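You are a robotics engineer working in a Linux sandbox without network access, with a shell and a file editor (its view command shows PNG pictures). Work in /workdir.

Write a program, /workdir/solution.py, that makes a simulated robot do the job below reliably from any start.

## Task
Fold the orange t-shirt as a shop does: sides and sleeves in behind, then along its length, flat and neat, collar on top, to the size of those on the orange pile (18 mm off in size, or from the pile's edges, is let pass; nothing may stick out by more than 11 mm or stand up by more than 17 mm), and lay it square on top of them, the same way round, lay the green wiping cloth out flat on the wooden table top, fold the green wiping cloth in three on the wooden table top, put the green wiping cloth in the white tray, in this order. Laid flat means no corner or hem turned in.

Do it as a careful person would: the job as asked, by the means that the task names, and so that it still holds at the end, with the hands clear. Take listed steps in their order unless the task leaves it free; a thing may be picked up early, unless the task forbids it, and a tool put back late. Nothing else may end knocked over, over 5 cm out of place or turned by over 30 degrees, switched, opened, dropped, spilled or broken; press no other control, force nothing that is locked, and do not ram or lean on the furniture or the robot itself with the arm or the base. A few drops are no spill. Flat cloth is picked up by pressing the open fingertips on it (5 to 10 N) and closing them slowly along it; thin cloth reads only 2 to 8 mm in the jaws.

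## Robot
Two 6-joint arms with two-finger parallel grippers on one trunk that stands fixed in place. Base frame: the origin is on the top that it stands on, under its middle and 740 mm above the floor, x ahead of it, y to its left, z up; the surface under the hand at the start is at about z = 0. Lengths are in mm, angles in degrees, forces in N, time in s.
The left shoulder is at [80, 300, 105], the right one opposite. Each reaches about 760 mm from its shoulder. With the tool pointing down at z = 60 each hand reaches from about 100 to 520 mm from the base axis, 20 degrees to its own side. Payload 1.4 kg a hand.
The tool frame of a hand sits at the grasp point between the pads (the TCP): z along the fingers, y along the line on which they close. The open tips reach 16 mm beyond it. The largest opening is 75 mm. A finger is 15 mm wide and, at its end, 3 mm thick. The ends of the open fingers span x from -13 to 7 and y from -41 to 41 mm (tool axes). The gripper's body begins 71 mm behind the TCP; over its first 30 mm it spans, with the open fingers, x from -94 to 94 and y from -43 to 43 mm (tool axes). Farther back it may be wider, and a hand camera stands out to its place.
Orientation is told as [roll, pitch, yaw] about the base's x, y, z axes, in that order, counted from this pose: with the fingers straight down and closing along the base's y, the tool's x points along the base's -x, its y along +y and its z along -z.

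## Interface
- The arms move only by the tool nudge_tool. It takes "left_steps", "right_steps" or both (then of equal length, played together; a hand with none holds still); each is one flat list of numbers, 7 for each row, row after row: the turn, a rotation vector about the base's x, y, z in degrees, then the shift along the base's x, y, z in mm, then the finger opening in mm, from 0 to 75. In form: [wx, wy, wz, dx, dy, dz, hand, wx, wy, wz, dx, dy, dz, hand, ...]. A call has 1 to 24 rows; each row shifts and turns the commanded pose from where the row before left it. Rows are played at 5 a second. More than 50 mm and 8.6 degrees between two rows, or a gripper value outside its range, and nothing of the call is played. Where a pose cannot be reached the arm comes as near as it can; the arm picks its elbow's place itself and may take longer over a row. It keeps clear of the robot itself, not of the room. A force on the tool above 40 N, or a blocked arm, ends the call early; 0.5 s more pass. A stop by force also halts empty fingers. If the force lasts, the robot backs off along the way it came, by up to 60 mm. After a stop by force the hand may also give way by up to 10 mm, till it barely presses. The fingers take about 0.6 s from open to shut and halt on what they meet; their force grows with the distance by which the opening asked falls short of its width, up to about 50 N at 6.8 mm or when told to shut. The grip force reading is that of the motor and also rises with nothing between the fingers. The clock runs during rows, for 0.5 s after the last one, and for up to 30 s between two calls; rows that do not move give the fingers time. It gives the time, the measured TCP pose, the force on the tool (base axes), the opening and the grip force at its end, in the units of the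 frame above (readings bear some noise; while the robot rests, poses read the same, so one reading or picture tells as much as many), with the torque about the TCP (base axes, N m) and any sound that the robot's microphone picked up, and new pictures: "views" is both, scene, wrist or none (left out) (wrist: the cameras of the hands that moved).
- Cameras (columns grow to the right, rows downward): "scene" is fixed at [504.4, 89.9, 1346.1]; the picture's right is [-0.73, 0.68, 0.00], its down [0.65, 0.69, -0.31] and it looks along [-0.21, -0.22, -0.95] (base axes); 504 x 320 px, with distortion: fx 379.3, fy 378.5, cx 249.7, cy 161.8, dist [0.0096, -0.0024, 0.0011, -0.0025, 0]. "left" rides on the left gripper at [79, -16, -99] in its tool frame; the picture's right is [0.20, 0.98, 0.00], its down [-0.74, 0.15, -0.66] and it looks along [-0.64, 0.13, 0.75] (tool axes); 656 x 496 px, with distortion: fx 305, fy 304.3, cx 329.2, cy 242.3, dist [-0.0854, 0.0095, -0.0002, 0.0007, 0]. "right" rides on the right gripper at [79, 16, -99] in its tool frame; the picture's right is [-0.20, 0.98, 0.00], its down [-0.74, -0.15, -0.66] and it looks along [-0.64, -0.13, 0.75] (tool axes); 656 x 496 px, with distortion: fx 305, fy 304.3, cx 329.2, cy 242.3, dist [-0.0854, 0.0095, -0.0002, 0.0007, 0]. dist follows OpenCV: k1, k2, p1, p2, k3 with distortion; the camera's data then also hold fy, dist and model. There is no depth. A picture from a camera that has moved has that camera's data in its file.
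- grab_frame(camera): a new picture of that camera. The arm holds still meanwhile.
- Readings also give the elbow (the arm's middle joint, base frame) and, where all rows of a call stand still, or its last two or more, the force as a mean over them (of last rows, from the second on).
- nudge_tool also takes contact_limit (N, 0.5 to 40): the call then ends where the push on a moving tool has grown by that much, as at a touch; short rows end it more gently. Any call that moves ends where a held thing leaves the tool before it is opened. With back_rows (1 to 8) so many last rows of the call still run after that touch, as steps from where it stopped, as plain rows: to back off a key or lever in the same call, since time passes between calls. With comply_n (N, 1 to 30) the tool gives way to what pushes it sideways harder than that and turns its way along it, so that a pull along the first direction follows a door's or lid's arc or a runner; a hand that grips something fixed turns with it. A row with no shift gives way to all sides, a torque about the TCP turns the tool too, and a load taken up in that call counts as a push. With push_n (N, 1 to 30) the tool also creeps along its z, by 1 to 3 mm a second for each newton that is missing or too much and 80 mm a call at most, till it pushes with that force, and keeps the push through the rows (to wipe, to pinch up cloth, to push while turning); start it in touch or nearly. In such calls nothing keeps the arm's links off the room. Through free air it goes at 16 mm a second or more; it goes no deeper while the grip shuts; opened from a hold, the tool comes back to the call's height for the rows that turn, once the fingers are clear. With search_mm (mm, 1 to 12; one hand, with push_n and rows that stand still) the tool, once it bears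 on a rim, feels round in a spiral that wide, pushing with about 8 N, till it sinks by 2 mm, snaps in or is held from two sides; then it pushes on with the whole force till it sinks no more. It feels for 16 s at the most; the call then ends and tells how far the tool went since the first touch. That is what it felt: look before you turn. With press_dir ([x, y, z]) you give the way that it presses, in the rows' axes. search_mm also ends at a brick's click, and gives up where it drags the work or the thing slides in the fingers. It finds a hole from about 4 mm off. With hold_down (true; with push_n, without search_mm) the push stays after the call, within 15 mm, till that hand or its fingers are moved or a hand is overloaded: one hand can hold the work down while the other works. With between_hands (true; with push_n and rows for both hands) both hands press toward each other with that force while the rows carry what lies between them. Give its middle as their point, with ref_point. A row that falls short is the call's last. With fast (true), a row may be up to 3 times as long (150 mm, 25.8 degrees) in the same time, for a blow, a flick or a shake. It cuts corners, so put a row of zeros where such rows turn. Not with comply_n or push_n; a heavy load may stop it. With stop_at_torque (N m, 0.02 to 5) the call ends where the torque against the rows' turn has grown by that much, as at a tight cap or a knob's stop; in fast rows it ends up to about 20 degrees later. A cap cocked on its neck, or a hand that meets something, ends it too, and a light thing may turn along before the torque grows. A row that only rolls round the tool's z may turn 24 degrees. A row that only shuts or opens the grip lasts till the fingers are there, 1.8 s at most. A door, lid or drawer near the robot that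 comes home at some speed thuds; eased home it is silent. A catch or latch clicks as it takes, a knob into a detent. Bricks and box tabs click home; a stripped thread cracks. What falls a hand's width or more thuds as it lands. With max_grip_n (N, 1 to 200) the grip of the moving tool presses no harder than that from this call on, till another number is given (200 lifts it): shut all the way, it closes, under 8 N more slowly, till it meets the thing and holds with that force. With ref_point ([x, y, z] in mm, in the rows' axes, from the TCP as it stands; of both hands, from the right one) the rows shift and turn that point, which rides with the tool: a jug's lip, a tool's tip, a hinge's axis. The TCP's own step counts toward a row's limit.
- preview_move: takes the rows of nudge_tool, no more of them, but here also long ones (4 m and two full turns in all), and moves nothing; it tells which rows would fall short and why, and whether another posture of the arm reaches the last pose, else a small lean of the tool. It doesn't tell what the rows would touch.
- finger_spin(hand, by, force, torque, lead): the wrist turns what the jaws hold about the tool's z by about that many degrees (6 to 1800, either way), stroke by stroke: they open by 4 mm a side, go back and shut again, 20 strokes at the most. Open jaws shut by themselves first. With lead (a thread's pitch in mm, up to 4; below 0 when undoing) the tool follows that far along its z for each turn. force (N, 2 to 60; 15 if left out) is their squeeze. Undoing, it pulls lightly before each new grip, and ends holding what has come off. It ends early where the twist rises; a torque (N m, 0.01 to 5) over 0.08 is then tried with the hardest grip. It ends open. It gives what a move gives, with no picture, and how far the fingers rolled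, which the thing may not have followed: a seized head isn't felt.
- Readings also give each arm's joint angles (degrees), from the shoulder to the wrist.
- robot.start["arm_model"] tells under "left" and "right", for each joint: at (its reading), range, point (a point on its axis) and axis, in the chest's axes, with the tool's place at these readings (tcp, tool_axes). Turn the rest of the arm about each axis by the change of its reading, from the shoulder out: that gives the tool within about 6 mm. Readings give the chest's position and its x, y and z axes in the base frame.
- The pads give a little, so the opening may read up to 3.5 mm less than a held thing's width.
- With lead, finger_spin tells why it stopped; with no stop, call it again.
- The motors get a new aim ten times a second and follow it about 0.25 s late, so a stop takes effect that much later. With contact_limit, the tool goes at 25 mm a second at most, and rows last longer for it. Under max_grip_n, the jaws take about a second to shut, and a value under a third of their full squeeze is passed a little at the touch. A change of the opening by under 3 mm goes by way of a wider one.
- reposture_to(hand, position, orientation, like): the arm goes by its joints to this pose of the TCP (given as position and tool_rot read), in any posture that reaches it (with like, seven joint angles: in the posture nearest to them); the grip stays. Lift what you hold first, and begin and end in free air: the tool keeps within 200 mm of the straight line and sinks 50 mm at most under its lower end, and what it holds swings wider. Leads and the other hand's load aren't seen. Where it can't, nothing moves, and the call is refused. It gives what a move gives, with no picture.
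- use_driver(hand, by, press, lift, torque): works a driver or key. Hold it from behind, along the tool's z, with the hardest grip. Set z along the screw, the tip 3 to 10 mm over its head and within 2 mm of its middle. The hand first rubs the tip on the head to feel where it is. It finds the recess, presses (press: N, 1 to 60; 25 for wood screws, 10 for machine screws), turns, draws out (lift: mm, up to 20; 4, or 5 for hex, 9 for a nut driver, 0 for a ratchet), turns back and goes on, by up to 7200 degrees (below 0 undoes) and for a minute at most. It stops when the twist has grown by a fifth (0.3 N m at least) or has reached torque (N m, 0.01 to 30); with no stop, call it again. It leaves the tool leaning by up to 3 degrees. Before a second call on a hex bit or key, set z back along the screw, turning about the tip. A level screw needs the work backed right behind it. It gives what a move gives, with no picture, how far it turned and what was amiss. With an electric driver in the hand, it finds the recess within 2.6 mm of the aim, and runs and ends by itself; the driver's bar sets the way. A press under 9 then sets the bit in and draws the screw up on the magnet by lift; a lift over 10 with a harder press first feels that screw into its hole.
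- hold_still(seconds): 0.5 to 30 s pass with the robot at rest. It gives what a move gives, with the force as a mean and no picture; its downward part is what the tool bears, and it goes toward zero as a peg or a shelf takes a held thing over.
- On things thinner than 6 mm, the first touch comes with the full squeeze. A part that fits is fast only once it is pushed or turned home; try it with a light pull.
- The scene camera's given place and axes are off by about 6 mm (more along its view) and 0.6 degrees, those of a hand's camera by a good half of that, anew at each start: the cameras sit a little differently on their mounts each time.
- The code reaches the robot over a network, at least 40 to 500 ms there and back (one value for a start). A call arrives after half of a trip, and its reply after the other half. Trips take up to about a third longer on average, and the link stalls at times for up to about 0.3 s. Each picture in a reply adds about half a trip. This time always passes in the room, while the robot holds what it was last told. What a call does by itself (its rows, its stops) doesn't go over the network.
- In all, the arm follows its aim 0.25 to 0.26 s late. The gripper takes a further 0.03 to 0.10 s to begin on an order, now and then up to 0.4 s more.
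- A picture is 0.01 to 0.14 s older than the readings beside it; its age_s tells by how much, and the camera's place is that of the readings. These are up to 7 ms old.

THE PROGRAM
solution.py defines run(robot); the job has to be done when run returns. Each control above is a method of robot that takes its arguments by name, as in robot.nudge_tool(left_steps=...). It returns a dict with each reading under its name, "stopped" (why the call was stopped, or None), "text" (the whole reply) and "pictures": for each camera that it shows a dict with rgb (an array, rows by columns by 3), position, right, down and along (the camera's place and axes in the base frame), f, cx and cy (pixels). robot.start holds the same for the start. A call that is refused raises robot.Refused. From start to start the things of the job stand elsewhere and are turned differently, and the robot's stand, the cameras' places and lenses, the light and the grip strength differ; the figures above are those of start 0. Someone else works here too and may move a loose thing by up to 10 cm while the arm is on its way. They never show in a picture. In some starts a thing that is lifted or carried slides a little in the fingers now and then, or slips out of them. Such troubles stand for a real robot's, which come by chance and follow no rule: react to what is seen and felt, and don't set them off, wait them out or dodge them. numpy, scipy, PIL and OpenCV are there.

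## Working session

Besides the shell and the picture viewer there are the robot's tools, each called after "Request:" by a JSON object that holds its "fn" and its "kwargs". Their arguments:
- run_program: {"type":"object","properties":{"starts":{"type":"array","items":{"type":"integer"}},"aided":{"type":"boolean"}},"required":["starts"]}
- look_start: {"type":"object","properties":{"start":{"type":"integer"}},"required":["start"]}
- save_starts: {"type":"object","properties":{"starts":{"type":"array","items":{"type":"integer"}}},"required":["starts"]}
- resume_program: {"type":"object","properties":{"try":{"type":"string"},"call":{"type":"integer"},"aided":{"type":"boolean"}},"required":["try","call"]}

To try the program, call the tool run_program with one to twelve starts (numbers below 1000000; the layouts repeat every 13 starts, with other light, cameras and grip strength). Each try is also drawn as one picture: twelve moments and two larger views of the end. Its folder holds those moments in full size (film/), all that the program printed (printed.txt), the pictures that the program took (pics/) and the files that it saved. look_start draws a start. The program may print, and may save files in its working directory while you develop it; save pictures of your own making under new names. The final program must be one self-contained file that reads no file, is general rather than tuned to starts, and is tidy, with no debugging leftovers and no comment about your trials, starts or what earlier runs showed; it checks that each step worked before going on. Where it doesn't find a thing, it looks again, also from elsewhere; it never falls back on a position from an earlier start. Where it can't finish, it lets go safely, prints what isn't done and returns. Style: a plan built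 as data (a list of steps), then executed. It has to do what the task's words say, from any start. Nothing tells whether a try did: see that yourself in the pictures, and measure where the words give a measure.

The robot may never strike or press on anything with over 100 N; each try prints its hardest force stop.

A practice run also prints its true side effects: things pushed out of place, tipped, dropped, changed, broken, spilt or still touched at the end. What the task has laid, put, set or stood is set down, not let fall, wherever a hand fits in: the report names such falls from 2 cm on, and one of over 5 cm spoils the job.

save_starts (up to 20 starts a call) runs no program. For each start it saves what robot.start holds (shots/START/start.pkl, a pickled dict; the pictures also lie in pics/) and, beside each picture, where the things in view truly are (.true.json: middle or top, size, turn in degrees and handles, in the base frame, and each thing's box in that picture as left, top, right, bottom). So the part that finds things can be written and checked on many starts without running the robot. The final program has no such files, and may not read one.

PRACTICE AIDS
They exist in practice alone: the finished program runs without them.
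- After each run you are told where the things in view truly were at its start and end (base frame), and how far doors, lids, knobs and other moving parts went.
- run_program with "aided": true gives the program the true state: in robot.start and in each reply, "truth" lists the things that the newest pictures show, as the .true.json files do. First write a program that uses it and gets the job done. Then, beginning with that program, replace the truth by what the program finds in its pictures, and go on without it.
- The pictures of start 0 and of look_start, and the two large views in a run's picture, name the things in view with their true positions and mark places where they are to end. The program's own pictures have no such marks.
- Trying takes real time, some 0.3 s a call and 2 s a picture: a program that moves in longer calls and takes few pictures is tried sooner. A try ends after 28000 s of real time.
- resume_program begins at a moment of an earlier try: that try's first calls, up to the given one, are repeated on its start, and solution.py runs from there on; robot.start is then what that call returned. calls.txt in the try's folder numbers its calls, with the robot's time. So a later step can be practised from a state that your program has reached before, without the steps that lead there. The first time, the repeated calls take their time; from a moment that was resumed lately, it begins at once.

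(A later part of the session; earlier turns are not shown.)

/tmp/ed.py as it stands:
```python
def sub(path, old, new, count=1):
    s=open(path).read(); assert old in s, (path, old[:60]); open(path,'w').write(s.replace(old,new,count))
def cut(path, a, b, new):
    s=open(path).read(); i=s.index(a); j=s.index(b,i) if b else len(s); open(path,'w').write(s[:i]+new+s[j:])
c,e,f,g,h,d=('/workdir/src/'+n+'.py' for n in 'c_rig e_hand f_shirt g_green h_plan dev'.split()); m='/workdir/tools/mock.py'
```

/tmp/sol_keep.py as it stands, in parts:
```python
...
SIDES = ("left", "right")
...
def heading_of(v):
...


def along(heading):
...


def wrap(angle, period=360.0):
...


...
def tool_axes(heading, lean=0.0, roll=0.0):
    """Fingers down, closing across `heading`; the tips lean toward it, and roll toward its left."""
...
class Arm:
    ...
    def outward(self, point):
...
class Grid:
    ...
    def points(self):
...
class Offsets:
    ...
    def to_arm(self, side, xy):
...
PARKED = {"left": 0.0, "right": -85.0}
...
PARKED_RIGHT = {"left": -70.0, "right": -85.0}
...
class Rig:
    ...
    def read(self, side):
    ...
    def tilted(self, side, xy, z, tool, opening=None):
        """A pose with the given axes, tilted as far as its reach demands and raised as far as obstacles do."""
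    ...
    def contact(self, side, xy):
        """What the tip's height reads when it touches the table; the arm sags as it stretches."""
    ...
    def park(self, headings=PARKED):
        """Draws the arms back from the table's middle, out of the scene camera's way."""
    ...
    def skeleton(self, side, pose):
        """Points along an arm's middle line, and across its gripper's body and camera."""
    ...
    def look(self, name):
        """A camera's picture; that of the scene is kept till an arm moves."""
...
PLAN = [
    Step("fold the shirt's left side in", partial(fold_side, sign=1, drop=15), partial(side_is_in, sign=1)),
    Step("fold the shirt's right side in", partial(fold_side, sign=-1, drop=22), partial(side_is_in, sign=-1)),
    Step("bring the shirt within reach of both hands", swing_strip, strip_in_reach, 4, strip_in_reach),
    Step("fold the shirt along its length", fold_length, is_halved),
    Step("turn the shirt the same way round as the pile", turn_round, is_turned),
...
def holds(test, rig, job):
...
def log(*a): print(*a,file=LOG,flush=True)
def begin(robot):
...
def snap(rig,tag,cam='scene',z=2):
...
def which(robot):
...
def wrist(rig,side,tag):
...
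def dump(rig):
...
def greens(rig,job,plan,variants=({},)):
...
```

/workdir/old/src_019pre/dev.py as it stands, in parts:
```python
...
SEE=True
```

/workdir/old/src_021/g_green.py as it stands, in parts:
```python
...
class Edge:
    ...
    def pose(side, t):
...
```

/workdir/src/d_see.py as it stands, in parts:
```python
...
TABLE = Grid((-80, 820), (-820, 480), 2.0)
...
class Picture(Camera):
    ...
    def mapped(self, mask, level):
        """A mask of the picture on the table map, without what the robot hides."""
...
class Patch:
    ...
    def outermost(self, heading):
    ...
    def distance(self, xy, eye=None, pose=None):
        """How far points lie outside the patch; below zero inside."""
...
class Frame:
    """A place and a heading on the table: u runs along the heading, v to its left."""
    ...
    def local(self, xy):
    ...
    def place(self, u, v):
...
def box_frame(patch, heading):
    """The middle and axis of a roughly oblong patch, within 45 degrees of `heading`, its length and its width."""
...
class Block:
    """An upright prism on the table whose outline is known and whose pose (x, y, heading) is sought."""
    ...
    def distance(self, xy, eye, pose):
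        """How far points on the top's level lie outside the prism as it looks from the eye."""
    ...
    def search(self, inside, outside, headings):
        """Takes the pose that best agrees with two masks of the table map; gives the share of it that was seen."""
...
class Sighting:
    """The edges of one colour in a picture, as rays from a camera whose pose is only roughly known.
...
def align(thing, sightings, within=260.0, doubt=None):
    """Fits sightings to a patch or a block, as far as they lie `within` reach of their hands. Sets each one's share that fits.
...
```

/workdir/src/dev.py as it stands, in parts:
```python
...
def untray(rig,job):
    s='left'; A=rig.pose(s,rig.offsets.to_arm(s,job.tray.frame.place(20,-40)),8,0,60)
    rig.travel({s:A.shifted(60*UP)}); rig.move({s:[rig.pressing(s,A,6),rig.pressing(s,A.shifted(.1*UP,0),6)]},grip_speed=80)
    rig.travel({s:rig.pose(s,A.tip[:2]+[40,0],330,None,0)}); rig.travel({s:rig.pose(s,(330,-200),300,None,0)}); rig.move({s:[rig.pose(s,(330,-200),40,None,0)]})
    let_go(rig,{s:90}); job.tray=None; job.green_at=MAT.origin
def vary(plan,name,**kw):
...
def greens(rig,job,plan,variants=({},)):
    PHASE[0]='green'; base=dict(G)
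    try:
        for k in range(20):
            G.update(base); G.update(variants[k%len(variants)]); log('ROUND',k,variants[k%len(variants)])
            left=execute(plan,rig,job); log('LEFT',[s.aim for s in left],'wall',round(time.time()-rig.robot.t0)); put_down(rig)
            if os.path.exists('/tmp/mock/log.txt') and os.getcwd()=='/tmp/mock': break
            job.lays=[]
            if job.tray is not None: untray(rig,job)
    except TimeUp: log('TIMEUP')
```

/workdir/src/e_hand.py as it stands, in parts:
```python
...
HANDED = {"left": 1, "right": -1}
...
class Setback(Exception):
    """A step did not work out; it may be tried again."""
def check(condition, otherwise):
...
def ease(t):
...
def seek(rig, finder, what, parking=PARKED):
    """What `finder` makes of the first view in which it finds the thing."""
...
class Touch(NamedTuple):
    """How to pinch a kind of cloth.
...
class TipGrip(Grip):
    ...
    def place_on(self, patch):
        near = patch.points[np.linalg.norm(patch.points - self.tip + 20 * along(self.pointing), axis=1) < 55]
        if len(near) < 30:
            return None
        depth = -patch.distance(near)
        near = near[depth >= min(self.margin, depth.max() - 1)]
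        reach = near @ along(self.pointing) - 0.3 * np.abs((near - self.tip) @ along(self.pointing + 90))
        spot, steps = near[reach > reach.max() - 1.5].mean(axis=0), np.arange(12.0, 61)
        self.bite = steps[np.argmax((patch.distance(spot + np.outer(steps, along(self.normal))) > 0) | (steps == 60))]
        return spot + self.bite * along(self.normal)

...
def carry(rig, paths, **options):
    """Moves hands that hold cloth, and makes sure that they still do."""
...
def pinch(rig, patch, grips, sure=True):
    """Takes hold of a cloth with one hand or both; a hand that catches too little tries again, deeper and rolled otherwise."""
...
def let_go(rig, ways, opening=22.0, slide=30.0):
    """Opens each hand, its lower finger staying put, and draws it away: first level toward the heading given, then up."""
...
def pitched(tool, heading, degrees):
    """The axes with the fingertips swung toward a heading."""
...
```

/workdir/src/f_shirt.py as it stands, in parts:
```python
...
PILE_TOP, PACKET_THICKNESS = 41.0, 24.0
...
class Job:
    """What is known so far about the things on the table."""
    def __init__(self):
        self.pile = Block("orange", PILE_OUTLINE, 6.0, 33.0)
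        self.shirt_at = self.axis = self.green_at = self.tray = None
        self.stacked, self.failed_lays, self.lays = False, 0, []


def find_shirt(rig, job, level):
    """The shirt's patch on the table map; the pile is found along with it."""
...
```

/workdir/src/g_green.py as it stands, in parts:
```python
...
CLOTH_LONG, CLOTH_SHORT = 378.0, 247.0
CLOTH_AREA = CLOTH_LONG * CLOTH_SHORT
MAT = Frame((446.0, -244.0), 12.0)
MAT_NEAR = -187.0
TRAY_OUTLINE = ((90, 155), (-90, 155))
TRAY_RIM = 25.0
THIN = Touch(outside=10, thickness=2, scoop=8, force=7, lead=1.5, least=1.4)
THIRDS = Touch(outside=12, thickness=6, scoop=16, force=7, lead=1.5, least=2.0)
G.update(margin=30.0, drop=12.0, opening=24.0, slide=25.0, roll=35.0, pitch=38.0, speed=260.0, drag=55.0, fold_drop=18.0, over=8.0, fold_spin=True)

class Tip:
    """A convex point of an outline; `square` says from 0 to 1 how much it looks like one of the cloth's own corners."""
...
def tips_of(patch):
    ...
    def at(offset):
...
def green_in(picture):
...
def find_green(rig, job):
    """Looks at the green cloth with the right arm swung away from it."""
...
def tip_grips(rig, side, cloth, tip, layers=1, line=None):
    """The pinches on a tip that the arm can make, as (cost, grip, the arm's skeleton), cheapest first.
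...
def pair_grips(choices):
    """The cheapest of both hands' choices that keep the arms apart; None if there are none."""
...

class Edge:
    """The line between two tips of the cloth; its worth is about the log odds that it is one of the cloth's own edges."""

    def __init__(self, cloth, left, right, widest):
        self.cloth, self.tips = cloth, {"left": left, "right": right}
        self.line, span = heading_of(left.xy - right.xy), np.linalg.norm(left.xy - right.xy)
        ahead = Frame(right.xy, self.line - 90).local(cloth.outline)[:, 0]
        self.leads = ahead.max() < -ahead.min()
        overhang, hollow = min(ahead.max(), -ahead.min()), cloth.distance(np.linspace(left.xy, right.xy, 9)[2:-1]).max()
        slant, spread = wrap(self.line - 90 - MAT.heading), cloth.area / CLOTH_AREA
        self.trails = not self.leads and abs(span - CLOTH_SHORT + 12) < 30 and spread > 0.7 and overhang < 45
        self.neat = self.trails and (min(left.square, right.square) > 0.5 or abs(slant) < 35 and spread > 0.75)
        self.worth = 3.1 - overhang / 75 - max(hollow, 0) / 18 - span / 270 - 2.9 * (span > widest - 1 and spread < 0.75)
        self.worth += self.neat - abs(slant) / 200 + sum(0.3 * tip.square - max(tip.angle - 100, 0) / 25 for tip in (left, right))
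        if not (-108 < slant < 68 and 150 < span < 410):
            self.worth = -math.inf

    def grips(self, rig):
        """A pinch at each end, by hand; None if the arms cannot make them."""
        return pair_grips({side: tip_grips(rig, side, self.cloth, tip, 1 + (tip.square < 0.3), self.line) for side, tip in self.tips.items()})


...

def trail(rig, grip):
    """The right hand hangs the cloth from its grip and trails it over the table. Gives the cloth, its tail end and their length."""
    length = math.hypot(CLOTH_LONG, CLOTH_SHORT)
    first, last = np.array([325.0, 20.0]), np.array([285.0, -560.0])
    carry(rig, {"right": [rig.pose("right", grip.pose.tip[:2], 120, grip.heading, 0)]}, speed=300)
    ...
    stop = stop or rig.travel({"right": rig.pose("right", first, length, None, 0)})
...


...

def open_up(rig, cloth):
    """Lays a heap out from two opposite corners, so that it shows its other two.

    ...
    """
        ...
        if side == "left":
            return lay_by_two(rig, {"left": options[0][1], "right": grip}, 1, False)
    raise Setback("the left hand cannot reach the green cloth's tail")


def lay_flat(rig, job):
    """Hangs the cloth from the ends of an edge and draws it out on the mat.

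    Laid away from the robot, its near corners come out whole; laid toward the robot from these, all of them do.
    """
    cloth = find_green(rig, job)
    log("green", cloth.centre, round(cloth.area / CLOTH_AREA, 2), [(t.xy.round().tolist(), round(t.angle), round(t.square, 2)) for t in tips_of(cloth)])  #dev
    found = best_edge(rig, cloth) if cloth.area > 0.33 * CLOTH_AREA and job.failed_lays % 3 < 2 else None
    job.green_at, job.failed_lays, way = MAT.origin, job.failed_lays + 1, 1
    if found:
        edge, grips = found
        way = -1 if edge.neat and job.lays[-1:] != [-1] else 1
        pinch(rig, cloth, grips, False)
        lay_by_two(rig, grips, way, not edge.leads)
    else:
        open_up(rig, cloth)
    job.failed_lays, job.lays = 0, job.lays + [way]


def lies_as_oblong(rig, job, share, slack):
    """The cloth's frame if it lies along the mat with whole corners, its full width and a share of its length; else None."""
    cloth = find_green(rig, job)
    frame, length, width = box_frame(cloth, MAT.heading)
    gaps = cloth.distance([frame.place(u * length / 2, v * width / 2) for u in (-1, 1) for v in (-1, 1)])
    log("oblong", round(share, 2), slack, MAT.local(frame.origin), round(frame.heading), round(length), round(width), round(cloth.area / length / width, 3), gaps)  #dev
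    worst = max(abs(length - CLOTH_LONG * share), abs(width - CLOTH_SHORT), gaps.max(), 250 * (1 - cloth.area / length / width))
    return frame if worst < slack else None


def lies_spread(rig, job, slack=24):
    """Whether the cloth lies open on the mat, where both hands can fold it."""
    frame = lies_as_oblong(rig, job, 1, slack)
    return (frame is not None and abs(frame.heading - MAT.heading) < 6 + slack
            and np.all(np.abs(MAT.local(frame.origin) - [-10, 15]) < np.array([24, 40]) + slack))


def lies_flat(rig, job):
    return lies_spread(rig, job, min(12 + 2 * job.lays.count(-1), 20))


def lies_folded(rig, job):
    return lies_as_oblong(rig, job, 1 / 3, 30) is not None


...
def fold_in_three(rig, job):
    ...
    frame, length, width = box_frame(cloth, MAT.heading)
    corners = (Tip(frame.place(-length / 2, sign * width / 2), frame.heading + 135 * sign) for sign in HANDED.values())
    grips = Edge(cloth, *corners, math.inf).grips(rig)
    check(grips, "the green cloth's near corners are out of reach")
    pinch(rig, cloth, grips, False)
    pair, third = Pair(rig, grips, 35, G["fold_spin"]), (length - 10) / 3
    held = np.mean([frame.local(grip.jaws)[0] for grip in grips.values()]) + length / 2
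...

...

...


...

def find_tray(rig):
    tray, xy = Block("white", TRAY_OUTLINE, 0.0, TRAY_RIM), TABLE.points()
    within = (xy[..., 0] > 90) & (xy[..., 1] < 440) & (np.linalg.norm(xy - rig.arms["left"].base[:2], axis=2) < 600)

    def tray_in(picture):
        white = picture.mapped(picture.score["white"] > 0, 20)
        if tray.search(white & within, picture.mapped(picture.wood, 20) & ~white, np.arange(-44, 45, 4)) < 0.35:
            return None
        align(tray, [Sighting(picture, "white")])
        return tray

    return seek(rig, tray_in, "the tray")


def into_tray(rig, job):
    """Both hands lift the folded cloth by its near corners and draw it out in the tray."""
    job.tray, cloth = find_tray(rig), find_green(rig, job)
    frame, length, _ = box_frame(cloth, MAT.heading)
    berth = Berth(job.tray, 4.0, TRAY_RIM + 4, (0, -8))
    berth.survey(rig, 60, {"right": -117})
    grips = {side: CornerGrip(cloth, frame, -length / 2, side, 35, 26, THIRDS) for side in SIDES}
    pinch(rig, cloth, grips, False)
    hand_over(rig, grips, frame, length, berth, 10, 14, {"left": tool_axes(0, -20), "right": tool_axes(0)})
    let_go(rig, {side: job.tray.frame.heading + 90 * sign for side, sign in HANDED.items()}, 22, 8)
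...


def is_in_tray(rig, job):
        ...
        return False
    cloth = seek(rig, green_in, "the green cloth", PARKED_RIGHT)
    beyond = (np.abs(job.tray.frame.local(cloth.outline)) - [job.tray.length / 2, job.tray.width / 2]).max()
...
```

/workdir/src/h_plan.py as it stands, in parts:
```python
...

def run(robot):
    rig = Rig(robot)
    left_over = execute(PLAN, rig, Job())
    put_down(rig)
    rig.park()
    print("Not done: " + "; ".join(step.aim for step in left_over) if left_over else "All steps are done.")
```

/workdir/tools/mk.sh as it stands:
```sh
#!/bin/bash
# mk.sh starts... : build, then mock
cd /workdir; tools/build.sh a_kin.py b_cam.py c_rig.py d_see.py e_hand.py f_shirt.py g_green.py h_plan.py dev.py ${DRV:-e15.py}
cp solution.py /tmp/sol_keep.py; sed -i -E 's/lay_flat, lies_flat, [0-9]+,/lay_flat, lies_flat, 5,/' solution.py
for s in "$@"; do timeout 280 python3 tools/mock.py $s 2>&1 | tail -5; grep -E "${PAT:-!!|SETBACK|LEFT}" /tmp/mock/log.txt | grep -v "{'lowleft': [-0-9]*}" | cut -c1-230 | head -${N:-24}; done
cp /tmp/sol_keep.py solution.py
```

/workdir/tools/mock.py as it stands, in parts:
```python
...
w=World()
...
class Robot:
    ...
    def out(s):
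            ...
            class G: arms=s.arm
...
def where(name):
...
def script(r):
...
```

```bash
cd /workdir; cp -r src old/src_022b; python3 - <<'E'
exec(open('/tmp/ed.py').read())
sub(g,'''THIRDS = Touch(outside=12, thickness=6, scoop=16, force=7, lead=1.5, least=2.0)''','''THIRDS = Touch(outside=12, thickness=4.5, scoop=14, force=6, lead=2.5, least=2.0)''')
sub(g,'''over=8.0, fold_spin=True)''','''over=8.0, rock=(25, -18, 8), rock_back=(), keep=True, longer=30, thirds=THIRDS, tray_drag=0, turn_kept=False)
G["radius"] = 26''')
sub(e,'''20 * along(self.pointing), axis=1) < 55]''','''20 * along(self.pointing), axis=1) < G["radius"]]''')
cut(g,'class Edge:','def trail(','''def near_corners(cloth, heading):
    return {side: Tip(cloth.outermost(heading + 135 * sign), heading + 135 * sign) for side, sign in HANDED.items()}


def bluntness(cloth, heading):
    """How much cloth lies just behind its outermost point toward a heading; a whole corner gives 1."""
    reach = cloth.points @ along(heading)
    return np.count_nonzero(reach > reach.max() - 25) * cloth.grid.cell ** 2 / 920


def edge_grips(rig, cloth, tips):
    """A pinch on each hand's tip; None if the arms cannot make them."""
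    line = heading_of(tips["left"].xy - tips["right"].xy)
    return pair_grips({side: tip_grips(rig, side, cloth, tip, 1 + (bluntness(cloth, tip.normal) > 1.6), line) for side, tip in tips.items()})


class Pair:
    """Both hands, holding the ends of an edge that they turn square to `heading`, if one is given.

    They lean forward, and inward by the angle `inward` from that. The hands in `across` turn till they close across the edge.
    """

    def __init__(self, rig, grips, inward, across, heading=None):
        starts = {side: rig.aim[side].tip[:2] for side in SIDES}
        line = starts["left"] - starts["right"]
        self.rig, self.inward, self.heading = rig, inward, heading_of(line) - 90 if heading is None else heading
        self.centre, self.width = (starts["left"] + starts["right"]) / 2, np.linalg.norm(line)
        self.slant, self.turns = wrap(heading_of(line) - 90 - self.heading), {}
        for side, grip in grips.items():
            radial, relative = rig.arms[side].outward(starts[side]), wrap(grip.heading - self.heading - self.slant)
            self.turns[side] = radial + wrap(grip.heading - radial), (90 * np.sign(relative - 8) - relative - self.slant) * (side in across)
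        log("lay", "slant", round(self.slant), "width", round(self.width), {s: np.round(t) for s, t in self.turns.items()})  #dev

    def poses(self, centre, z, width, pitch, share=1.0, slope=0.0):
        """With a slope, the edge rises toward the right hand by so many degrees."""
        frame, goals, (span, rise) = Frame(centre, self.heading + self.slant * (1 - share)), {}, width * along(slope)
        for side, sign in HANDED.items():
            xy, arm, (heading, spin) = frame.place(0, sign * span / 2), self.rig.arms[side], self.turns[side]
            heading = np.clip(heading + spin * share, arm.outward(xy) - 102, arm.outward(xy) + 102)
            room = max(np.linalg.norm(xy - arm.base[:2]) - 130, 0) / 3.5
            if side == "left" and self.inward < 30:
                room = max(xy[0] - 190, 35) / 2.5
            tool = pitched(tool_axes(heading), frame.heading - self.inward * sign, min(pitch, room))
            goals[side] = self.rig.tilted(side, xy, z + max(-sign * rise, 0), tool, 0)
        return goals

    def follow(self, rows, speed):
        carry(self.rig, {side: [row[side] for row in rows] for side in SIDES}, speed=speed)


def lay_by_two(rig, grips, way, across):
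    """Lifts the cloth between both hands, draws it taut and lays it along the mat: away from the robot or, with way -1, toward it.

    Rocking the taut edge unrolls the sides. Gives the width of the hold.
    """
    pair = Pair(rig, grips, 20 if way > 0 else 35, across, MAT.heading)
    width, pitch = np.clip(pair.width - 12, min(pair.width + 6, 175), 385), G["pitch"] if way > 0 else G["roll"]
    log("way", way, "across", list(across))  #dev

    def course(width):
        """How far the cloth hangs down from hands that far apart; where they hang it up, and where they begin and end to lay it."""
        wide = np.clip((width - 250) / 40, 0, 1)
        depth = CLOTH_LONG + (CLOTH_SHORT - CLOTH_LONG) * wide - 22
        ends = (MAT_NEAR - 38 + 50 * wide, depth - 140 + 10 * wide) if way > 0 else (MAT_NEAR + 22 + depth + G["drag"], MAT_NEAR + 22)
        return depth, *(rig.offsets.to_arm("right", MAT.place(u, 110 + 25 * wide - width / 2)) for u in (-110, *ends))

    depth, aloft, _, _ = course(width)
    pair.follow([pair.poses(pair.centre + (aloft - pair.centre) * ease(t), 25 + depth * min(1, 1.4 * t) ** 0.8, width, pitch * t, ease(t))
                 for t in np.linspace(0, 1, 9)[1:]], 320)
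    for _ in range(12):
        width += 16
        pair.follow([pair.poses(course(width)[1], depth + 25, width, pitch)], 150)
        reached = np.linalg.norm(rig.read("left").tip - rig.read("right").tip)
        log("taut", round(width), round(reached))  #dev
        if width - reached > 19 or reached > 370:
            break
    width = min(width, reached + 8)
    depth, aloft, first, last = course(width)
    slopes = np.repeat([*(G["rock"] if way > 0 else G["rock_back"]), 0], 2)
    pair.follow([pair.poses(aloft, depth + 25, width - 8, pitch, slope=slope) for slope in slopes] + [pair.poses(first, depth + 25, width, pitch)] * 2, 320)
    heights = np.interp(np.linspace(0, 1, 11), (0, 0.3, 1), (depth + 20, depth - 45, G["drop"] + rig.contact("left", last)))
    pair.follow([pair.poses(first + (last - first) * t, z, width, pitch) for t, z in zip(np.linspace(0, 1, 11), heights)], G["speed"])
    snap(rig, "laid") if SEE else None; [wrist(rig, s, "glaid") for s in SIDES if SEE and way < 0]  #dev
    grips["left"].heading = sum(pair.turns["left"])
    return width


def next_corner(rig):
    """The right hand lets go of a wide hold and takes a free corner next to the one that the left hand holds."""
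    held, other = (rig.read(side).tip[:2] + rig.offsets.at(side, rig.read(side).tip)[0] for side in SIDES)
    let_go(rig, {"right": MAT.heading - 50}, G["opening"], G["slide"])
    rig.park({"right": PARKED["right"]})
    cloth, line = green_in(rig.look("scene")), Frame(held, heading_of(other - held))
    check(cloth is not None, "the green cloth is not in sight")

    def worth(tip):
        far = np.linalg.norm(tip.xy - held) + 38
        return tip.square - min(abs(far - CLOTH_SHORT), abs(far - CLOTH_LONG) + G["longer"]) / 50 - max(line.local(tip.xy)[1] + 110, 0) / 40

    log("next", held, round(cloth.area / CLOTH_AREA, 2), [(t.xy.round().tolist(), round(t.square, 2), round(np.linalg.norm(t.xy - held)), round(worth(t), 1)) for t in tips_of(cloth)])  #dev
    for tip in sorted((tip for tip in tips_of(cloth) if worth(tip) > -1.2), key=worth, reverse=True):
        grips = pair_grips({"left": [(0, None, rig.skeleton("left", rig.aim["left"]))],
                            "right": tip_grips(rig, "right", cloth, tip, 1, heading_of(held - tip.xy))})
        if grips:
            log("took", tip.xy.round().tolist())  #dev
            pinch(rig, cloth, {"right": grips["right"]}, False)
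            return grips["right"]
    raise Setback("the green cloth shows no free corner")


def lay_out(rig, grips, way, across):
    """Lays the cloth from both grips, and again from the next corner as long as the hold is a wide one."""
    for again in (True, True, False):
        if lay_by_two(rig, grips, way, across) < 275 or not again:
            break
        grips["right"], way, across = next_corner(rig), 1, SIDES if G["turn_kept"] else ["right"]
    let_go(rig, {side: MAT.heading + sign * (50 if way > 0 else 150) for side, sign in HANDED.items()}, G["opening"], G["slide"])


''')
sub(g,'''return lay_by_two(rig, {"left": options[0][1], "right": grip}, 1, False)''','''return lay_out(rig, {"left": options[0][1], "right": grip}, 1, [])''')
cut(g,'def lay_flat(','def lies_folded(','''def lay_flat(rig, job):
    """Hangs the cloth from its near corners and draws it out on the mat; one that does not open that way is opened up anew.

    Laid away from the robot, its near corners come out whole; laid toward the robot from these, all of them do.
    """
    cloth = find_green(rig, job)
    spread, corners = cloth.area / CLOTH_AREA, near_corners(cloth, MAT.heading)
    span, blunt = np.linalg.norm(corners["left"].xy - corners["right"].xy), max(bluntness(cloth, tip.normal) for tip in corners.values())
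    grips = spread > min(0.42 + 0.12 * len(job.lays), 0.8) and span > 120 and len(job.lays) < 9 and edge_grips(rig, cloth, corners)
    log("green", cloth.centre, round(spread, 2), [t.xy.round().tolist() for t in corners.values()], round(span), round(blunt, 2), job.lays, bool(grips))  #dev
    job.green_at = MAT.origin
    if not grips:
        job.lays = []
        return open_up(rig, cloth)
    way = -1 if spread > 0.75 and abs(span - CLOTH_SHORT + 9) < 18 and blunt < 1.44 and job.lays[-1:] != [-1] else 1
    job.lays, job.smoothings = job.lays + [way], job.smoothings + (way < 0)
    pinch(rig, cloth, grips, False)
    lay_out(rig, grips, way, SIDES)


def lies_as_oblong(rig, job, share, slack):
    """The cloth's frame if it lies along the mat with whole corners, its full width and a share of its length; else None."""
    cloth = find_green(rig, job)
    frame, length, width = box_frame(cloth, MAT.heading)
    gap = cloth.distance([frame.place(u * length / 2, v * width / 2) for u in (-1, 1) for v in (-1, 1)]).max()
    blunt = max(bluntness(cloth, frame.heading + corner) for corner in (45, 135, 225, 315))
    flaws = (abs(length * CLOTH_SHORT / width - CLOTH_LONG * share) + 3, abs(width - CLOTH_SHORT), gap - 8, 25 * (blunt - 1),
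             250 * (1 - cloth.area / length / width))
    log("oblong", round(share, 2), slack, MAT.local(frame.origin), round(frame.heading), round(length), round(width), np.array(flaws))  #dev
    return frame if max(flaws) < slack else None


def lies_spread(rig, job, slack=26):
    """Whether the cloth lies open on the mat, where both hands can fold it."""
    frame = lies_as_oblong(rig, job, 1, slack)
    return (frame is not None and abs(frame.heading - MAT.heading) < 8 + slack
            and np.all(np.abs(MAT.local(frame.origin) - [-10, 15]) < np.array([26, 42]) + slack))


def lies_flat(rig, job):
    return lies_spread(rig, job, np.interp(job.smoothings, (2, 8), (11, 20)))


''')
sub(g,'''    corners = (Tip(frame.place(-length / 2, sign * width / 2), frame.heading + 135 * sign) for sign in HANDED.values())
    grips = Edge(cloth, *corners, math.inf).grips(rig)
''','''    grips = edge_grips(rig, cloth, near_corners(cloth, frame.heading))
''')
sub(g,'''    frame, length, width = box_frame(cloth, MAT.heading)
    grips = edge_grips''','''    frame, length, _ = box_frame(cloth, MAT.heading)
    grips = edge_grips''')
sub(g,'Pair(rig, grips, 35, G["fold_spin"])','Pair(rig, grips, 35, SIDES)')
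cut(g,'def find_tray(','def into_tray(','''def find_tray(rig):
    """The tray, and the pictures in which it was seen; the left arm may hide a part of it in each."""
    tray, xy, pictures = Block("white", TRAY_OUTLINE, 0.0, TRAY_RIM), TABLE.points(), []
    within = (xy[..., 0] > 90) & (xy[..., 1] < 440) & (np.linalg.norm(xy - rig.arms["left"].base[:2], axis=2) < 600)

    def tray_in(picture):
        pictures.append(picture)
        white = np.any([seen.mapped(seen.score["white"] > 0, 20) & seen.mapped(seen.bright > 80, 20) for seen in pictures], axis=0)
        wood = np.any([seen.mapped(seen.wood, 20) for seen in pictures], axis=0) & ~white
        if len(pictures) < 2 or tray.search(white & within, wood, np.arange(-44, 45, 4)) < 0.35:
            return None
        align(tray, [Sighting(seen, "white") for seen in pictures])
        return tray

    return seek(rig, tray_in, "the tray", PARKED_RIGHT), pictures


''')
sub(g,'''    job.tray, cloth = find_tray(rig), find_green(rig, job)''','''    job.tray, cloth = find_tray(rig)[0], find_green(rig, job)''')
sub(g,'''TRAY_RIM + 4, (0, -8))''','''TRAY_RIM + 4, (-6, -10))''')
sub(g,'''side, 35, 26, THIRDS)''','''side, 35, 28, G["thirds"])''')
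sub(g,'''berth, 10, 14,''','''berth, G["tray_drag"], 14,''')
cut(g,'''    cloth = seek(rig, green_in, "the green cloth", PARKED_RIGHT)''',None,'''    tray, pictures = find_tray(rig)
    seen = [cloth for cloth in map(green_in, pictures) if cloth is not None]
    check(seen, "the green cloth is not in sight")
    beyond = max((np.abs(tray.frame.local(cloth.outline)) - [tray.length / 2, tray.width / 2]).max() for cloth in seen)
    log("beyond the tray", round(beyond), tray.pose, [round(3 * cloth.area / CLOTH_AREA, 2) for cloth in seen])  #dev
    return beyond < 8 and max(cloth.area for cloth in seen) < 0.45 * CLOTH_AREA
''')
sub(f,'self.stacked, self.failed_lays, self.lays = False, 0, []','self.stacked, self.smoothings, self.lays = False, 0, []')
sub(d,'job.lays=[]','job.lays=[]; job.smoothings=0')
E
cat tools/mock.py; cat /tmp/gl.py
```

```text
"""kinematic mock: python3 tools/mock.py START ; cloth states are scripted by step name"""
import sys,os,pickle,json,numpy as np,cv2,time
os.makedirs('/tmp/mock',exist_ok=True); os.chdir('/tmp/mock'); os.system('rm -f /tmp/mock/*')
S={}; exec(open('/workdir/solution.py').read(),S); globals().update({k:v for k,v in S.items() if not k.startswith('__')})
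n=int(sys.argv[1]); start=pickle.load(open(f'/workdir/shots/{n}/start.pkl','rb')); TT=json.load(open(f'/workdir/shots/{n}/pics/000_scene.true.json'))['things']
T={t['name']:t for t in sorted(TT,key=lambda t:t.get('centre',[0,0,0])[2])}
HALF=np.array([(3,0),(0,30),(-11,60),(1,82),(11,113),(37,170),(88,257),(106,278),(203,222),(197,184),(484,182)],float)
mir=lambda h:np.vstack([h,h[::-1]*[1,-1]]); put=lambda F,p:F.origin+np.array(p,float)@F.axes
neck=np.array(T['orange t-shirt']['neck'][:2]); F0=Frame(neck,0)
STRIP=np.array([(3,0),(-11,60),(8,100),(484,102)],float); box=lambda a,b:[(-a/2,-b/2),(-a/2,b/2),(a/2,b/2),(a/2,-b/2)]
P=T['folded orange t-shirt']; PF=Frame(P['centre'][:2],P['yaw']-90); W=T['white tray']; WF=Frame(W['centre'][:2],W['yaw'])
gc=np.array(T['green wiping cloth']['centre'][:2])
class World:
    shirt=put(F0,mir(HALF)); green=gc+np.array([(-125,10),(-40,70),(50,60),(85,-35),(20,-105),(-35,-65)]); F=F0; gz=3; sz=3; k=0
w=World()
def render(cam):
    c=Camera(cam); im=np.zeros(c.rgb.shape,np.uint8); im[:]=(170,140,100)
    def poly(p,z,col,z0=None):
        p=np.vstack([np.linspace(a,b,12) for a,b in zip(p,np.roll(p,-1,0))])
        q=c.project(np.column_stack([p,np.full(len(p),z)]))
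        if z0 is not None: q=np.vstack([q,c.project(np.column_stack([p,np.full(len(p),z0)]))])
        q=q[q[:,0]>-5000]
        if len(q)>2:
            q=(q*16).astype(np.int32); cv2.fillPoly(im,[cv2.convexHull(q) if z0 is not None else q],col,shift=4)
    poly(put(WF,box(310,180)),25,(190,188,182),0); poly(put(PF,mir(np.array(PILE_OUTLINE,float))),33,(180,90,35),6)
    if w.shirt is not None: poly(w.shirt,w.sz,(200,112,58))
    poly(w.green,w.gz,(50,110,75)); return dict(cam,rgb=cv2.GaussianBlur(im,(0,0),.7))
class Robot:
    class Refused(Exception): pass
    def __init__(s):
        s.start=start; s.r={k:v for k,v in start.items() if k!='pictures'}; s.r['stopped']=None; s.r['text']=''
        s.arm={d:Arm(d,start) for d in SIDES}; s.tcp={d:np.array(start[d+'_position']) for d in SIDES}; s.w={d:75 for d in SIDES}
        s.R={d:Rotation.from_euler('xyz',start[d+'_tool_rot'],degrees=True).as_matrix()@FINGERS_DOWN for d in SIDES}; s.worst={}
    def slack(s):
        v=s.tcp['left']+s.R['left']@TIP-s.tcp['right']-s.R['right']@TIP; lim=390 if where('open_up') else 190
        return unit(v)*max(np.linalg.norm(v)-lim,0) if where('lay_by_two') and max(s.w.values())<1 and s.tcp['right'][2]>150 else 0
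    def out(s):
        for d in SIDES:
            tcp=s.tcp[d].copy(); tcp[2]+=max(0,2-(tcp+s.R[d]@TIP)[2])
            s.r[d+'_position']=tcp+(s.slack() if d=='right' else 0); s.r[d+'_tool_rot']=Rotation.from_matrix(s.R[d]@FINGERS_DOWN).as_euler('xyz',degrees=True); s.r[d+'_grip_width']=max(s.w[d],4.5)
        return dict(s.r)
    def nudge_tool(s,left_steps=None,right_steps=None,fast=False,**kw):
        st={d:np.reshape(v,(-1,7)) for d,v in (('left',left_steps),('right',right_steps)) if v}; N=len(next(iter(st.values()))); assert N<=24; msg={}
        was=getattr(s,'pin',False)
        for k in range(N):
            for d,t in st.items():
                r=t[k]; f=3 if fast else 1; assert np.linalg.norm(r[:3])<=8.6*f and np.linalg.norm(r[3:6])<=50*f,(d,k,r)
                s.tcp[d]=s.tcp[d]+r[3:6]; s.R[d]=Rotation.from_rotvec(r[:3],degrees=True).as_matrix()@s.R[d]; s.w[d]=r[6]
                p=Pose(s.tcp[d]+s.R[d]@TIP,s.R[d]); q,m=s.arm[d].solve(p.tip,p.tool)
                if m<.5 or abs(q[5])>118: msg['limit'+d]=(q.round(),round(m))
                if clearance(p)<12: msg['low'+d]=round(clearance(p))
                pts=p.tcp+HULL@p.tool.T; ins=(np.abs(PF.local(pts[:,:2]))<[125,110]).all(1)
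                if ins.any() and pts[ins,2].min()<(72 if w.shirt is None else 45): msg['pile'+d]=(round(pts[ins,2].min()),p.tip.round().tolist(),PF.local(pts[ins,:2])[np.argmin(pts[ins,2])].round().tolist())
            if pts[:,1].max()>440: msg['wall']=round(pts[:,1].max())
            class G: arms=s.arm
            g=spatial.distance.cdist(*[Rig.skeleton(G,d,Pose(s.tcp[d]+s.R[d]@TIP,s.R[d])) for d in SIDES]).min()
            if g<118 and g<msg.get('gap',999): msg['gap']=round(g); msg['at']=[(s.tcp[d]+s.R[d]@TIP).round().tolist() for d in SIDES]+[s.R['left'][:,2].round(2).tolist()]
        if msg: S['log']('   !!',msg)
        s.r['clock']+=N*.2+.7
        script(s)
        return s.out()
    def reposture_to(s,**kw): return s.out()
    def grab_frame(s,camera):
        cam=dict(start['pictures'][camera]); r=s.out()
        if camera in SIDES:
            g=1 if camera=='right' else -1; R=s.R[camera]
            cam['position']=r[camera+'_position']+R@[79,16*g,-99]; cam['right']=R@[-0.2028*g,0.9792,0]; cam['down']=R@[-0.7390,-0.1531*g,-0.6561]; cam['along']=R@[-0.6425,-0.1331*g,0.7547]
        r['pictures']={camera:render(cam)}; return r
def where(name):
    f=sys._getframe()
    while f:
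        if f.f_code.co_name==name: return f.f_locals
        f=f.f_back
def script(r):
    L=where('fold_side')
    if L and where('carry'): w.shirt=put(F0,np.vstack([STRIP,(HALF if L['sign']>0 else STRIP)[::-1]*[1,-1]]))
    L=where('swing_strip')
    if L: G=L['goal']; w.F=Frame(G.place(11,0),G.heading); w.shirt=put(w.F,mir(STRIP)); w.sz=9
    if where('fold_length') and where('let_go'): w.shirt=put(Frame(w.F.place(365,0),w.F.heading),box(244,212)); w.sz=13
    if where('turn_round') and where('slide'): w.shirt=put(Frame((452,min(-180,P['centre'][1]-315)),11),box(244,212))
    if where('stack') and where('let_go'): w.shirt=put(PF,box(244,212)); w.sz=54
    if where('dump'): w.shirt=None
    if where('trail') and where('carry') and r.tcp['right'][2]<50:
        w.green=np.array([(275,-595),(230,-380),(310,-250 if w.k==0 else -175),(350,-370)]); w.k+=1
    L=where('lay_by_two')
    if L and r.tcp['right'][2]<60 and where('follow') and 'heights' in L:
        w.green=put(MAT,[(-136,30),(70,165),(80,-60),(70,-285),(-136,-150),(-95,-60)]) if where('open_up') else put(Frame(MAT.place(40,0),MAT.heading),box(340,245)) if L['way']>0 else put(MAT,box(376,246))
        if L['way']>0 and not where('open_up'):
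            w.b=getattr(w,'b',0)+1
            if w.b==1: w.green=put(Frame(MAT.place(40,0),MAT.heading),[(-170,-60),(-170,122),(185,122),(185,-122),(-100,-122)])
    if where('fold_in_three') and where('let_go'): w.green=put(Frame(MAT.place(123,0),MAT.heading),box(128,245))
    if where('draw_near'): w.green=put(Frame(MAT.place(-88,45),0),box(128,245))
    if where('into_tray') and where('let_go'): w.green=put(WF,box(245,128))
r=Robot(); t=time.process_time(); S['run'](r); print('clock',r.r['clock'],'cpu',time.process_time()-t)
import sys,re
run=sys.argv[1]
for s in sys.argv[2:]:
    L=open(f'/workdir/runs/{run}_start{s}/log.txt').read().split('ROUND',1)
    if len(L)<2: continue
    out=[];lo='';tr=0
    for l in L[1].splitlines():
        if l.startswith('TRUTH'): m=re.search(r"lies_open': ([\d.]+)",l); lo=m.group(1)[1:] if m and m.group(1)[0]=='0' else '1'
        elif l.startswith('STEP'): out.append(f"[{lo}] "+{'lay':'L','fold':'FOLD','bring':'TOW','put':'TRAY'}[l.split()[1]]+l.split('call ')[1].split()[0])
        elif l.startswith('tail'): out.append('t'+l.split()[-1])
        elif l.startswith('way'): out.append(('+' if l.split()[1]=='1' else '-')+('f' if l.endswith('True') else ''))
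        elif l.startswith('taut'): tr=l.split()[2]
        elif ' free ' in l and tr: out.append('w'+tr); tr=0
        elif l.startswith('MISS'): out.append('m'+''.join(x[0] for x in re.findall('left|right',l)))
        elif l.startswith('SETBACK'): out.append('!'+('arms' if 'other arm' in l else 'slip' if 'slipped' in l or 'left the tool' in l else 'force' if 'force' in l else l[8:24]))
        elif l.startswith('LEFT'): out.append('|END'+('ok' if '[]' in l else '')+'|')
    print(s,' '.join(out)); print()
```

```bash
cd /workdir; python3 - <<'E'
exec(open('/tmp/ed.py').read())
sub(m,"lim=390 if where('open_up') else 190","L=where('lay_by_two'); lim=190 if not L else 390 if not L['across'] else 330 if L['pair'].width>290 else 190")
cut(m,"        w.green=put(MAT,[(-136,30)","        if L['way']>0 and not where('open_up')","""        w.green=put(MAT,np.array([(-136,30),(70,165),(80,-60),(70,-285),(-136,-150),(-95,-60)])+[30,0]) if not L['across'] else put(Frame(MAT.place(0,-30),MAT.heading),box(240,378)) if L['width']>280 else put(Frame(MAT.place(40,0),MAT.heading),box(340,245)) if L['way']>0 else put(MAT,box(376,246))
""")
open('/workdir/src/e16.py','w').write('''

def run(robot):
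    global SEE
    rig=begin(robot); n=which(robot); job=Job(); BUDGET[0]=1150
    W=[{},dict(rock=()),dict(turn_kept=True,rock_back=(15,-10)),dict(longer=-40),dict(rock=(35,-28,15),thirds=THIRDS._replace(thickness=3)),dict(radius=55,tray_drag=10)]
    find_shirt(rig,job,3); dump(rig)
    plan=PLAN[6:]
    greens(rig,job,plan,[W[n%6]])
''')
s=open('/tmp/gl.py').read()
s=s.replace("('f' if l.endswith('True') else ''))","('k' if l.endswith(\"['right']\") else ''))\n        elif l.startswith('next'): out.append('<'+lo+'>')").replace("elif l.startswith('taut'): tr=l.split()[2]","elif l.startswith('taut'): tr=l.split()[2]")
open('/tmp/gl.py','w').write(s)
E
sed -i 's/DRV:-e15.py/DRV:-e16.py/' tools/mk.sh; PAT='!!|SETBACK|LEFT|^next|took|^green|^way|beyond|^block' N=30 tools/mk.sh 0 3
```

```text
built
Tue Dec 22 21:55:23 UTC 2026
clock 185.90000000000003 cpu 7.452574965
green [ 222.7 -620.9] 0.24 [[112.0, -601.0], [233.0, -708.0]] 162 3.73 [] False
way 1 across []
next [510.9 -92.2] 0.69 [([508.0, -65.0], 0.7, 27, np.float64(-5.7)), ([338.0, -238.0], 0.75, 226, np.float64(0.4)), ([377.0, -414.0], 0.52, 348, np.float64(-0.2)), ([600.0, -499.0], 0.79, 416, np.float64(-4.1))]
took [338.0, -238.0]
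way 1 across ['right']
   !! {'pileleft': (71, [649.0, -64.0, 101.0], [-1.0, -105.0])}
green [ 484.6 -235.7] 0.9 [[295.0, -152.0], [345.0, -388.0]] 242 0.89 [] True
way -1 across ['left', 'right']
block right [264.  265.  -14.2] gp [0. 0.] [ 5.3 -5.5 -3.4  0.2  0.4  0.5] 1.0 []
beyond the tray -22 [264.  265.  -14.2] [1.05, 1.05]
LEFT [] wall 8
clock 257.50000000000006 cpu 8.853252219
green [  89.9 -626.4] 0.24 [[-19.0, -604.0], [87.0, -704.0]] 145 3.79 [] False
way 1 across []
   !! {'pileleft': (59, [511.0, -92.0, 35.0], [-125.0, -104.0])}
next [510.9 -92.2] 0.7 [([508.0, -67.0], 0.73, 25, np.float64(-5.7)), ([340.0, -236.0], 0.86, 223, np.float64(0.6)), ([376.0, -414.0], 0.92, 349, np.float64(1.5)), ([600.0, -498.0], 0.76, 415, np.float64(-2.8))]
took [376.0, -414.0]
way 1 across ['right']
   !! {'pileleft': (59, [511.0, -92.0, 35.0], [-125.0, -104.0])}
next [510.9 -92.2] 0.99 [([528.0, -68.0], 0.02, 29, np.float64(-6.9)), ([297.0, -116.0], 1.0, 215, np.float64(0.9)), ([376.0, -483.0], 1.0, 413, np.float64(0.3)), ([609.0, -428.0], 1.0, 350, np.float64(-1.8))]
took [376.0, -483.0]
way 1 across ['right']
   !! {'pileleft': (59, [511.0, -92.0, 35.0], [-125.0, -104.0])}
   !! {'pileleft': (63, [523.0, -70.0, 39.0], [-113.0, -82.0])}
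green [ 452.3 -272.7] 0.99 [[296.0, -118.0], [376.0, -483.0]] 374 0.92 [] True
way 1 across ['left', 'right']
   !! {'pileleft': (59, [511.0, -92.0, 23.0], [-107.0, -86.0])}
next [510.9 -92.2] 0.93 [([638.0, -79.0], 1.0, 128, np.float64(-6.6)), ([296.0, -150.0], 1.0, 222, np.float64(0.7)), ([331.0, -330.0], 0.0, 298, np.float64(-0.0)), ([408.0, -375.0], 0.0, 301, np.float64(0.0)), ([691.0, -314.0], 1.
took [408.0, -375.0]
way 1 across ['right']
   !! {'pileleft': (59, [634.0, -91.0, 65.0], [30.0, -69.0])}
   !! {'pileleft': (70, [646.0, -69.0, 76.0], [43.0, -47.0])}
green [ 485.7 -235.6] 0.91 [[296.0, -151.0], [348.0, -389.0]] 244 0.93 [1] True
way -1 across ['left', 'right']
   !! {'pileleft': (59, [537.0, -126.0, 45.0], [-73.0, -107.0])}
   !! {'pileleft': (67, [502.0, -121.0, 50.0], [-108.0, -102.0])}
block right [240.8 225.6   0.4] gp [0. 0.] [ 4.3 -2.5 -3.2  0.4  0.5 -0.1] 1.0 []
beyond the tray -21 [240.8 225.6   0.4] [1.08, 1.08]
LEFT [] wall 9
```

```bash
cd /workdir; python3 - <<'E'
exec(open('/tmp/ed.py').read())
sub(g,'''MAT = Frame((446.0, -244.0), 12.0)
MAT_NEAR = -187.0
''','')
sub(f,'''        self.stacked, self.smoothings, self.lays = False, 0, []
''','''        self.stacked, self.smoothings, self.lays = False, 0, []

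    @property
    def mat(self):
        """Where the green cloth is laid out: as far left as the pile leaves room for the left hand."""
        return Frame((446, min(-244, self.pile.pose[1] - 378)), 12)
''')
cut(g,'def lay_by_two(','    depth, aloft, _, _','''def lay_by_two(rig, mat, grips, way, across):
    """Lifts the cloth between both hands, draws it taut and lays it along the mat: away from the robot or, with way -1, toward it.

    Rocking the taut edge unrolls the sides. A wide hold is laid at a slant, which keeps the left arm off its near corners.
    Gives the width of the hold.
    """
    pair = Pair(rig, grips, 20 if way > 0 else 35, across, mat.heading)
    width, pitch = np.clip(pair.width - 12, min(pair.width + 6, 175), 385), G["pitch"] if way > 0 else G["roll"]
    log("way", way, "across", list(across))  #dev

    def course(width):
        """How far the cloth hangs down from hands that far apart; where they hang it up, and where they begin and end to lay it."""
        wide = np.clip((width - 250) / 40, 0, 1)
        depth = CLOTH_LONG + (CLOTH_SHORT - CLOTH_LONG) * wide - 22
        far = Frame(mat.place(depth - 140 + 15 * wide, 110 + 25 * wide), mat.heading + 13 * wide)
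        stations = (30 - depth, -depth - 55 + 15 * wide, 0) if way > 0 else (30 - depth, 30, -depth - 25)
        return depth, *(rig.offsets.to_arm("right", far.place(u, -width / 2)) for u in stations)

''')
sub(g,'''    slopes = np.repeat(''','''    pair.heading = heading_of(way * (last - first))
    slopes = np.repeat(''')
s=open(g).read()
s=s.replace('def next_corner(rig):','def next_corner(rig, mat):').replace('def lay_out(rig, grips,','def lay_out(rig, mat, grips,').replace('lay_by_two(rig, grips, way, across) <','lay_by_two(rig, mat, grips, way, across) <').replace('next_corner(rig), 1','next_corner(rig, mat), 1')
s=s.replace('def open_up(rig, cloth):','def open_up(rig, mat, cloth):').replace('return lay_out(rig, {"left"','return lay_out(rig, mat, {"left"').replace('return open_up(rig, cloth)','return open_up(rig, job.mat, cloth)').replace('    lay_out(rig, grips, way, SIDES)','    lay_out(rig, job.mat, grips, way, SIDES)')
i=s.index('def lay_flat('); s=s[:i].replace('MAT.','mat.')+s[i:].replace('MAT.','job.mat.')
s=s.replace('job.mat.place(-125, 50)','np.array([314.0, -221.0])')
s=s.replace('''        return tip.square - min(abs(far - CLOTH_SHORT), abs(far - CLOTH_LONG) + G["longer"]) / 50 - max(line.local(tip.xy)[1] + 110, 0) / 40
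''','''        misfit = min(abs(far - CLOTH_SHORT), abs(far - CLOTH_LONG) + max(far - CLOTH_LONG - 20, 0) * 2)
        return tip.square + G["short"] * (far < 310) - misfit / 50 - max(line.local(tip.xy)[1] + 110, 0) / 40
''').replace('longer=30','short=0.5').replace('round(worth(t), 1)','round(float(worth(t)), 1)').replace('worth(tip) > -1.2','worth(tip) > -1').replace(' drag=55.0,','')
open(g,'w').write(s)
sub(d,'job.green_at=MAT.origin','job.green_at=job.mat.origin')
sub('/workdir/src/e16.py','dict(longer=-40)','dict(short=-0.7)')
sub('/workdir/src/e16.py','dump(rig)','dump(rig); rig.obstacles[job.pile]=PILE_TOP+40')
sub(m,"def script(r):\n","def script(r):\n    MAT=where('execute')['job'].mat if where('execute') and where('execute')['job'].pile.pose is not None else None\n")
sub(m,"np.array([(-136,30),(70,165),(80,-60),(70,-285),(-136,-150),(-95,-60)])+[30,0]) if","np.array([(-136,30),(70,165),(80,-60),(70,-285),(-136,-150),(-95,-60)])@Frame((0,0),13).axes+[76,0]) if")
sub(m,"put(Frame(MAT.place(0,-30),MAT.heading),box(240,378))","put(Frame(MAT.place(42,-45),MAT.heading+13),box(240,378))")
sub(m,"if ins.any() and pts[ins,2].min()<(72","if p.tip[2]<120 and where('follow') and d=='left' and k==N-1 and p.tip[2]>34: msg['raised']=p.tip.round().tolist()\n                if ins.any() and pts[ins,2].min()<(72")
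E
grep -n "MAT" src/g_green.py src/dev.py src/h_plan.py; PAT='!!|SETBACK|LEFT|^next|took|^green|^way|beyond' N=30 tools/mk.sh 0 3 9 | cut -c1-200
```

```text
built
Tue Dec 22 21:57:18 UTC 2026
clock 186.40000000000003 cpu 7.229389114
green [ 222.7 -620.9] 0.24 [[112.0, -601.0], [233.0, -708.0]] 162 3.73 [] False
way 1 across []
next [515.7 -95.8] 0.7 [([514.0, -56.0], 0.83, 39, -5.2), ([384.0, -262.0], 0.86, 212, 1.3), ([463.0, -424.0], 0.51, 332, 0.4), ([701.0, -458.0], 0.76, 407, -5.6)]
took [384.0, -262.0]
way 1 across ['right']
   !! {'raised': [634.0, -96.0, 62.0]}
   !! {'pileleft': (59, [646.0, -74.0, 64.0], [-35.0, -108.0])}
green [ 484.6 -240.3] 0.9 [[296.0, -157.0], [347.0, -394.0]] 243 0.91 [] True
way -1 across ['left', 'right']
   !! {'raised': [623.0, -115.0, 106.0]}
beyond the tray -22 [264.  265.  -14.2] [1.05, 1.05]
LEFT [] wall 7
Setback in the step 'lay the green cloth out flat': the green cloth shows no free corner
clock 249.9 cpu 8.492344495000001
green [  89.9 -626.4] 0.24 [[-19.0, -604.0], [87.0, -704.0]] 145 3.79 [] False
way 1 across []
next [ 515.7 -134.4] 0.7 [([512.0, -97.0], 0.79, 37, -6.4), ([389.0, -304.0], 0.02, 212, -0.7), ([462.0, -464.0], 0.22, 334, 0.1), ([699.0, -496.0], 0.76, 405, -5.4)]
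took [462.0, -464.0]
way 1 across ['right']
next [ 515.7 -134.4] 0.99 [([526.0, -103.0], 1.0, 33, -6.5), ([314.0, -202.0], 0.95, 213, 0.2), ([472.0, -542.0], 1.0, 410, -2.4), ([682.0, -442.0], 1.0, 350, -2.5)]
SETBACK the green cloth shows no free corner
   !! {'pileleft': (70, [516.0, -100.0, 63.0], [-120.0, -108.0])}
green [ 496.6 -321.7] 0.99 [[314.0, -201.0], [470.0, -541.0]] 374 1.07 [] True
way 1 across ['left', 'right']
   !! {'raised': [516.0, -134.0, 73.0]}
next [ 515.7 -134.4] 0.93 [([638.0, -126.0], 0.81, 122, -7.2), ([295.0, -196.0], 1.0, 229, -0.1), ([331.0, -372.0], 0.0, 301, -0.8), ([414.0, -420.0], 0.0, 303, -0.7), ([692.0, -360.0], 1.0, 286, -4.4
took [414.0, -420.0]
way 1 across ['right']
green [ 485.6 -278.6] 0.91 [[295.0, -196.0], [348.0, -430.0]] 240 1.01 [1] True
way -1 across ['left', 'right']
   !! {'gap': 113, 'at': [[232.0, -204.0, 76.0], [280.0, -428.0, 76.0], [0.53, -0.22, -0.82]]}
   !! {'raised': [621.0, -149.0, 119.0]}
LEFT ['bring the green cloth within reach of both hands', 'put the green cloth in the tray'] wall 8
clock 187.50000000000003 cpu 7.336849827
green [  99.7 -639.4] 0.24 [[-7.0, -617.0], [111.0, -728.0]] 162 3.77 [] False
way 1 across []
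next [515.7 -91.2] 0.7 [([514.0, -56.0], 0.79, 36, -6.5), ([386.0, -260.0], 0.93, 213, 0.2), ([462.0, -420.0], 0.2, 333, 0.1), ([703.0, -456.0], 0.7, 410, -5.8)]
took [386.0, -260.0]
way 1 across ['right']
   !! {'raised': [634.0, -91.0, 48.0]}
green [ 486.  -235.4] 0.91 [[296.0, -153.0], [346.0, -389.0]] 242 0.96 [] True
way -1 across ['left', 'right']
   !! {'raised': [623.0, -106.0, 108.0]}
beyond the tray -20 [239.7 225.5  -0.2] [1.08, 1.08]
LEFT [] wall 7
```

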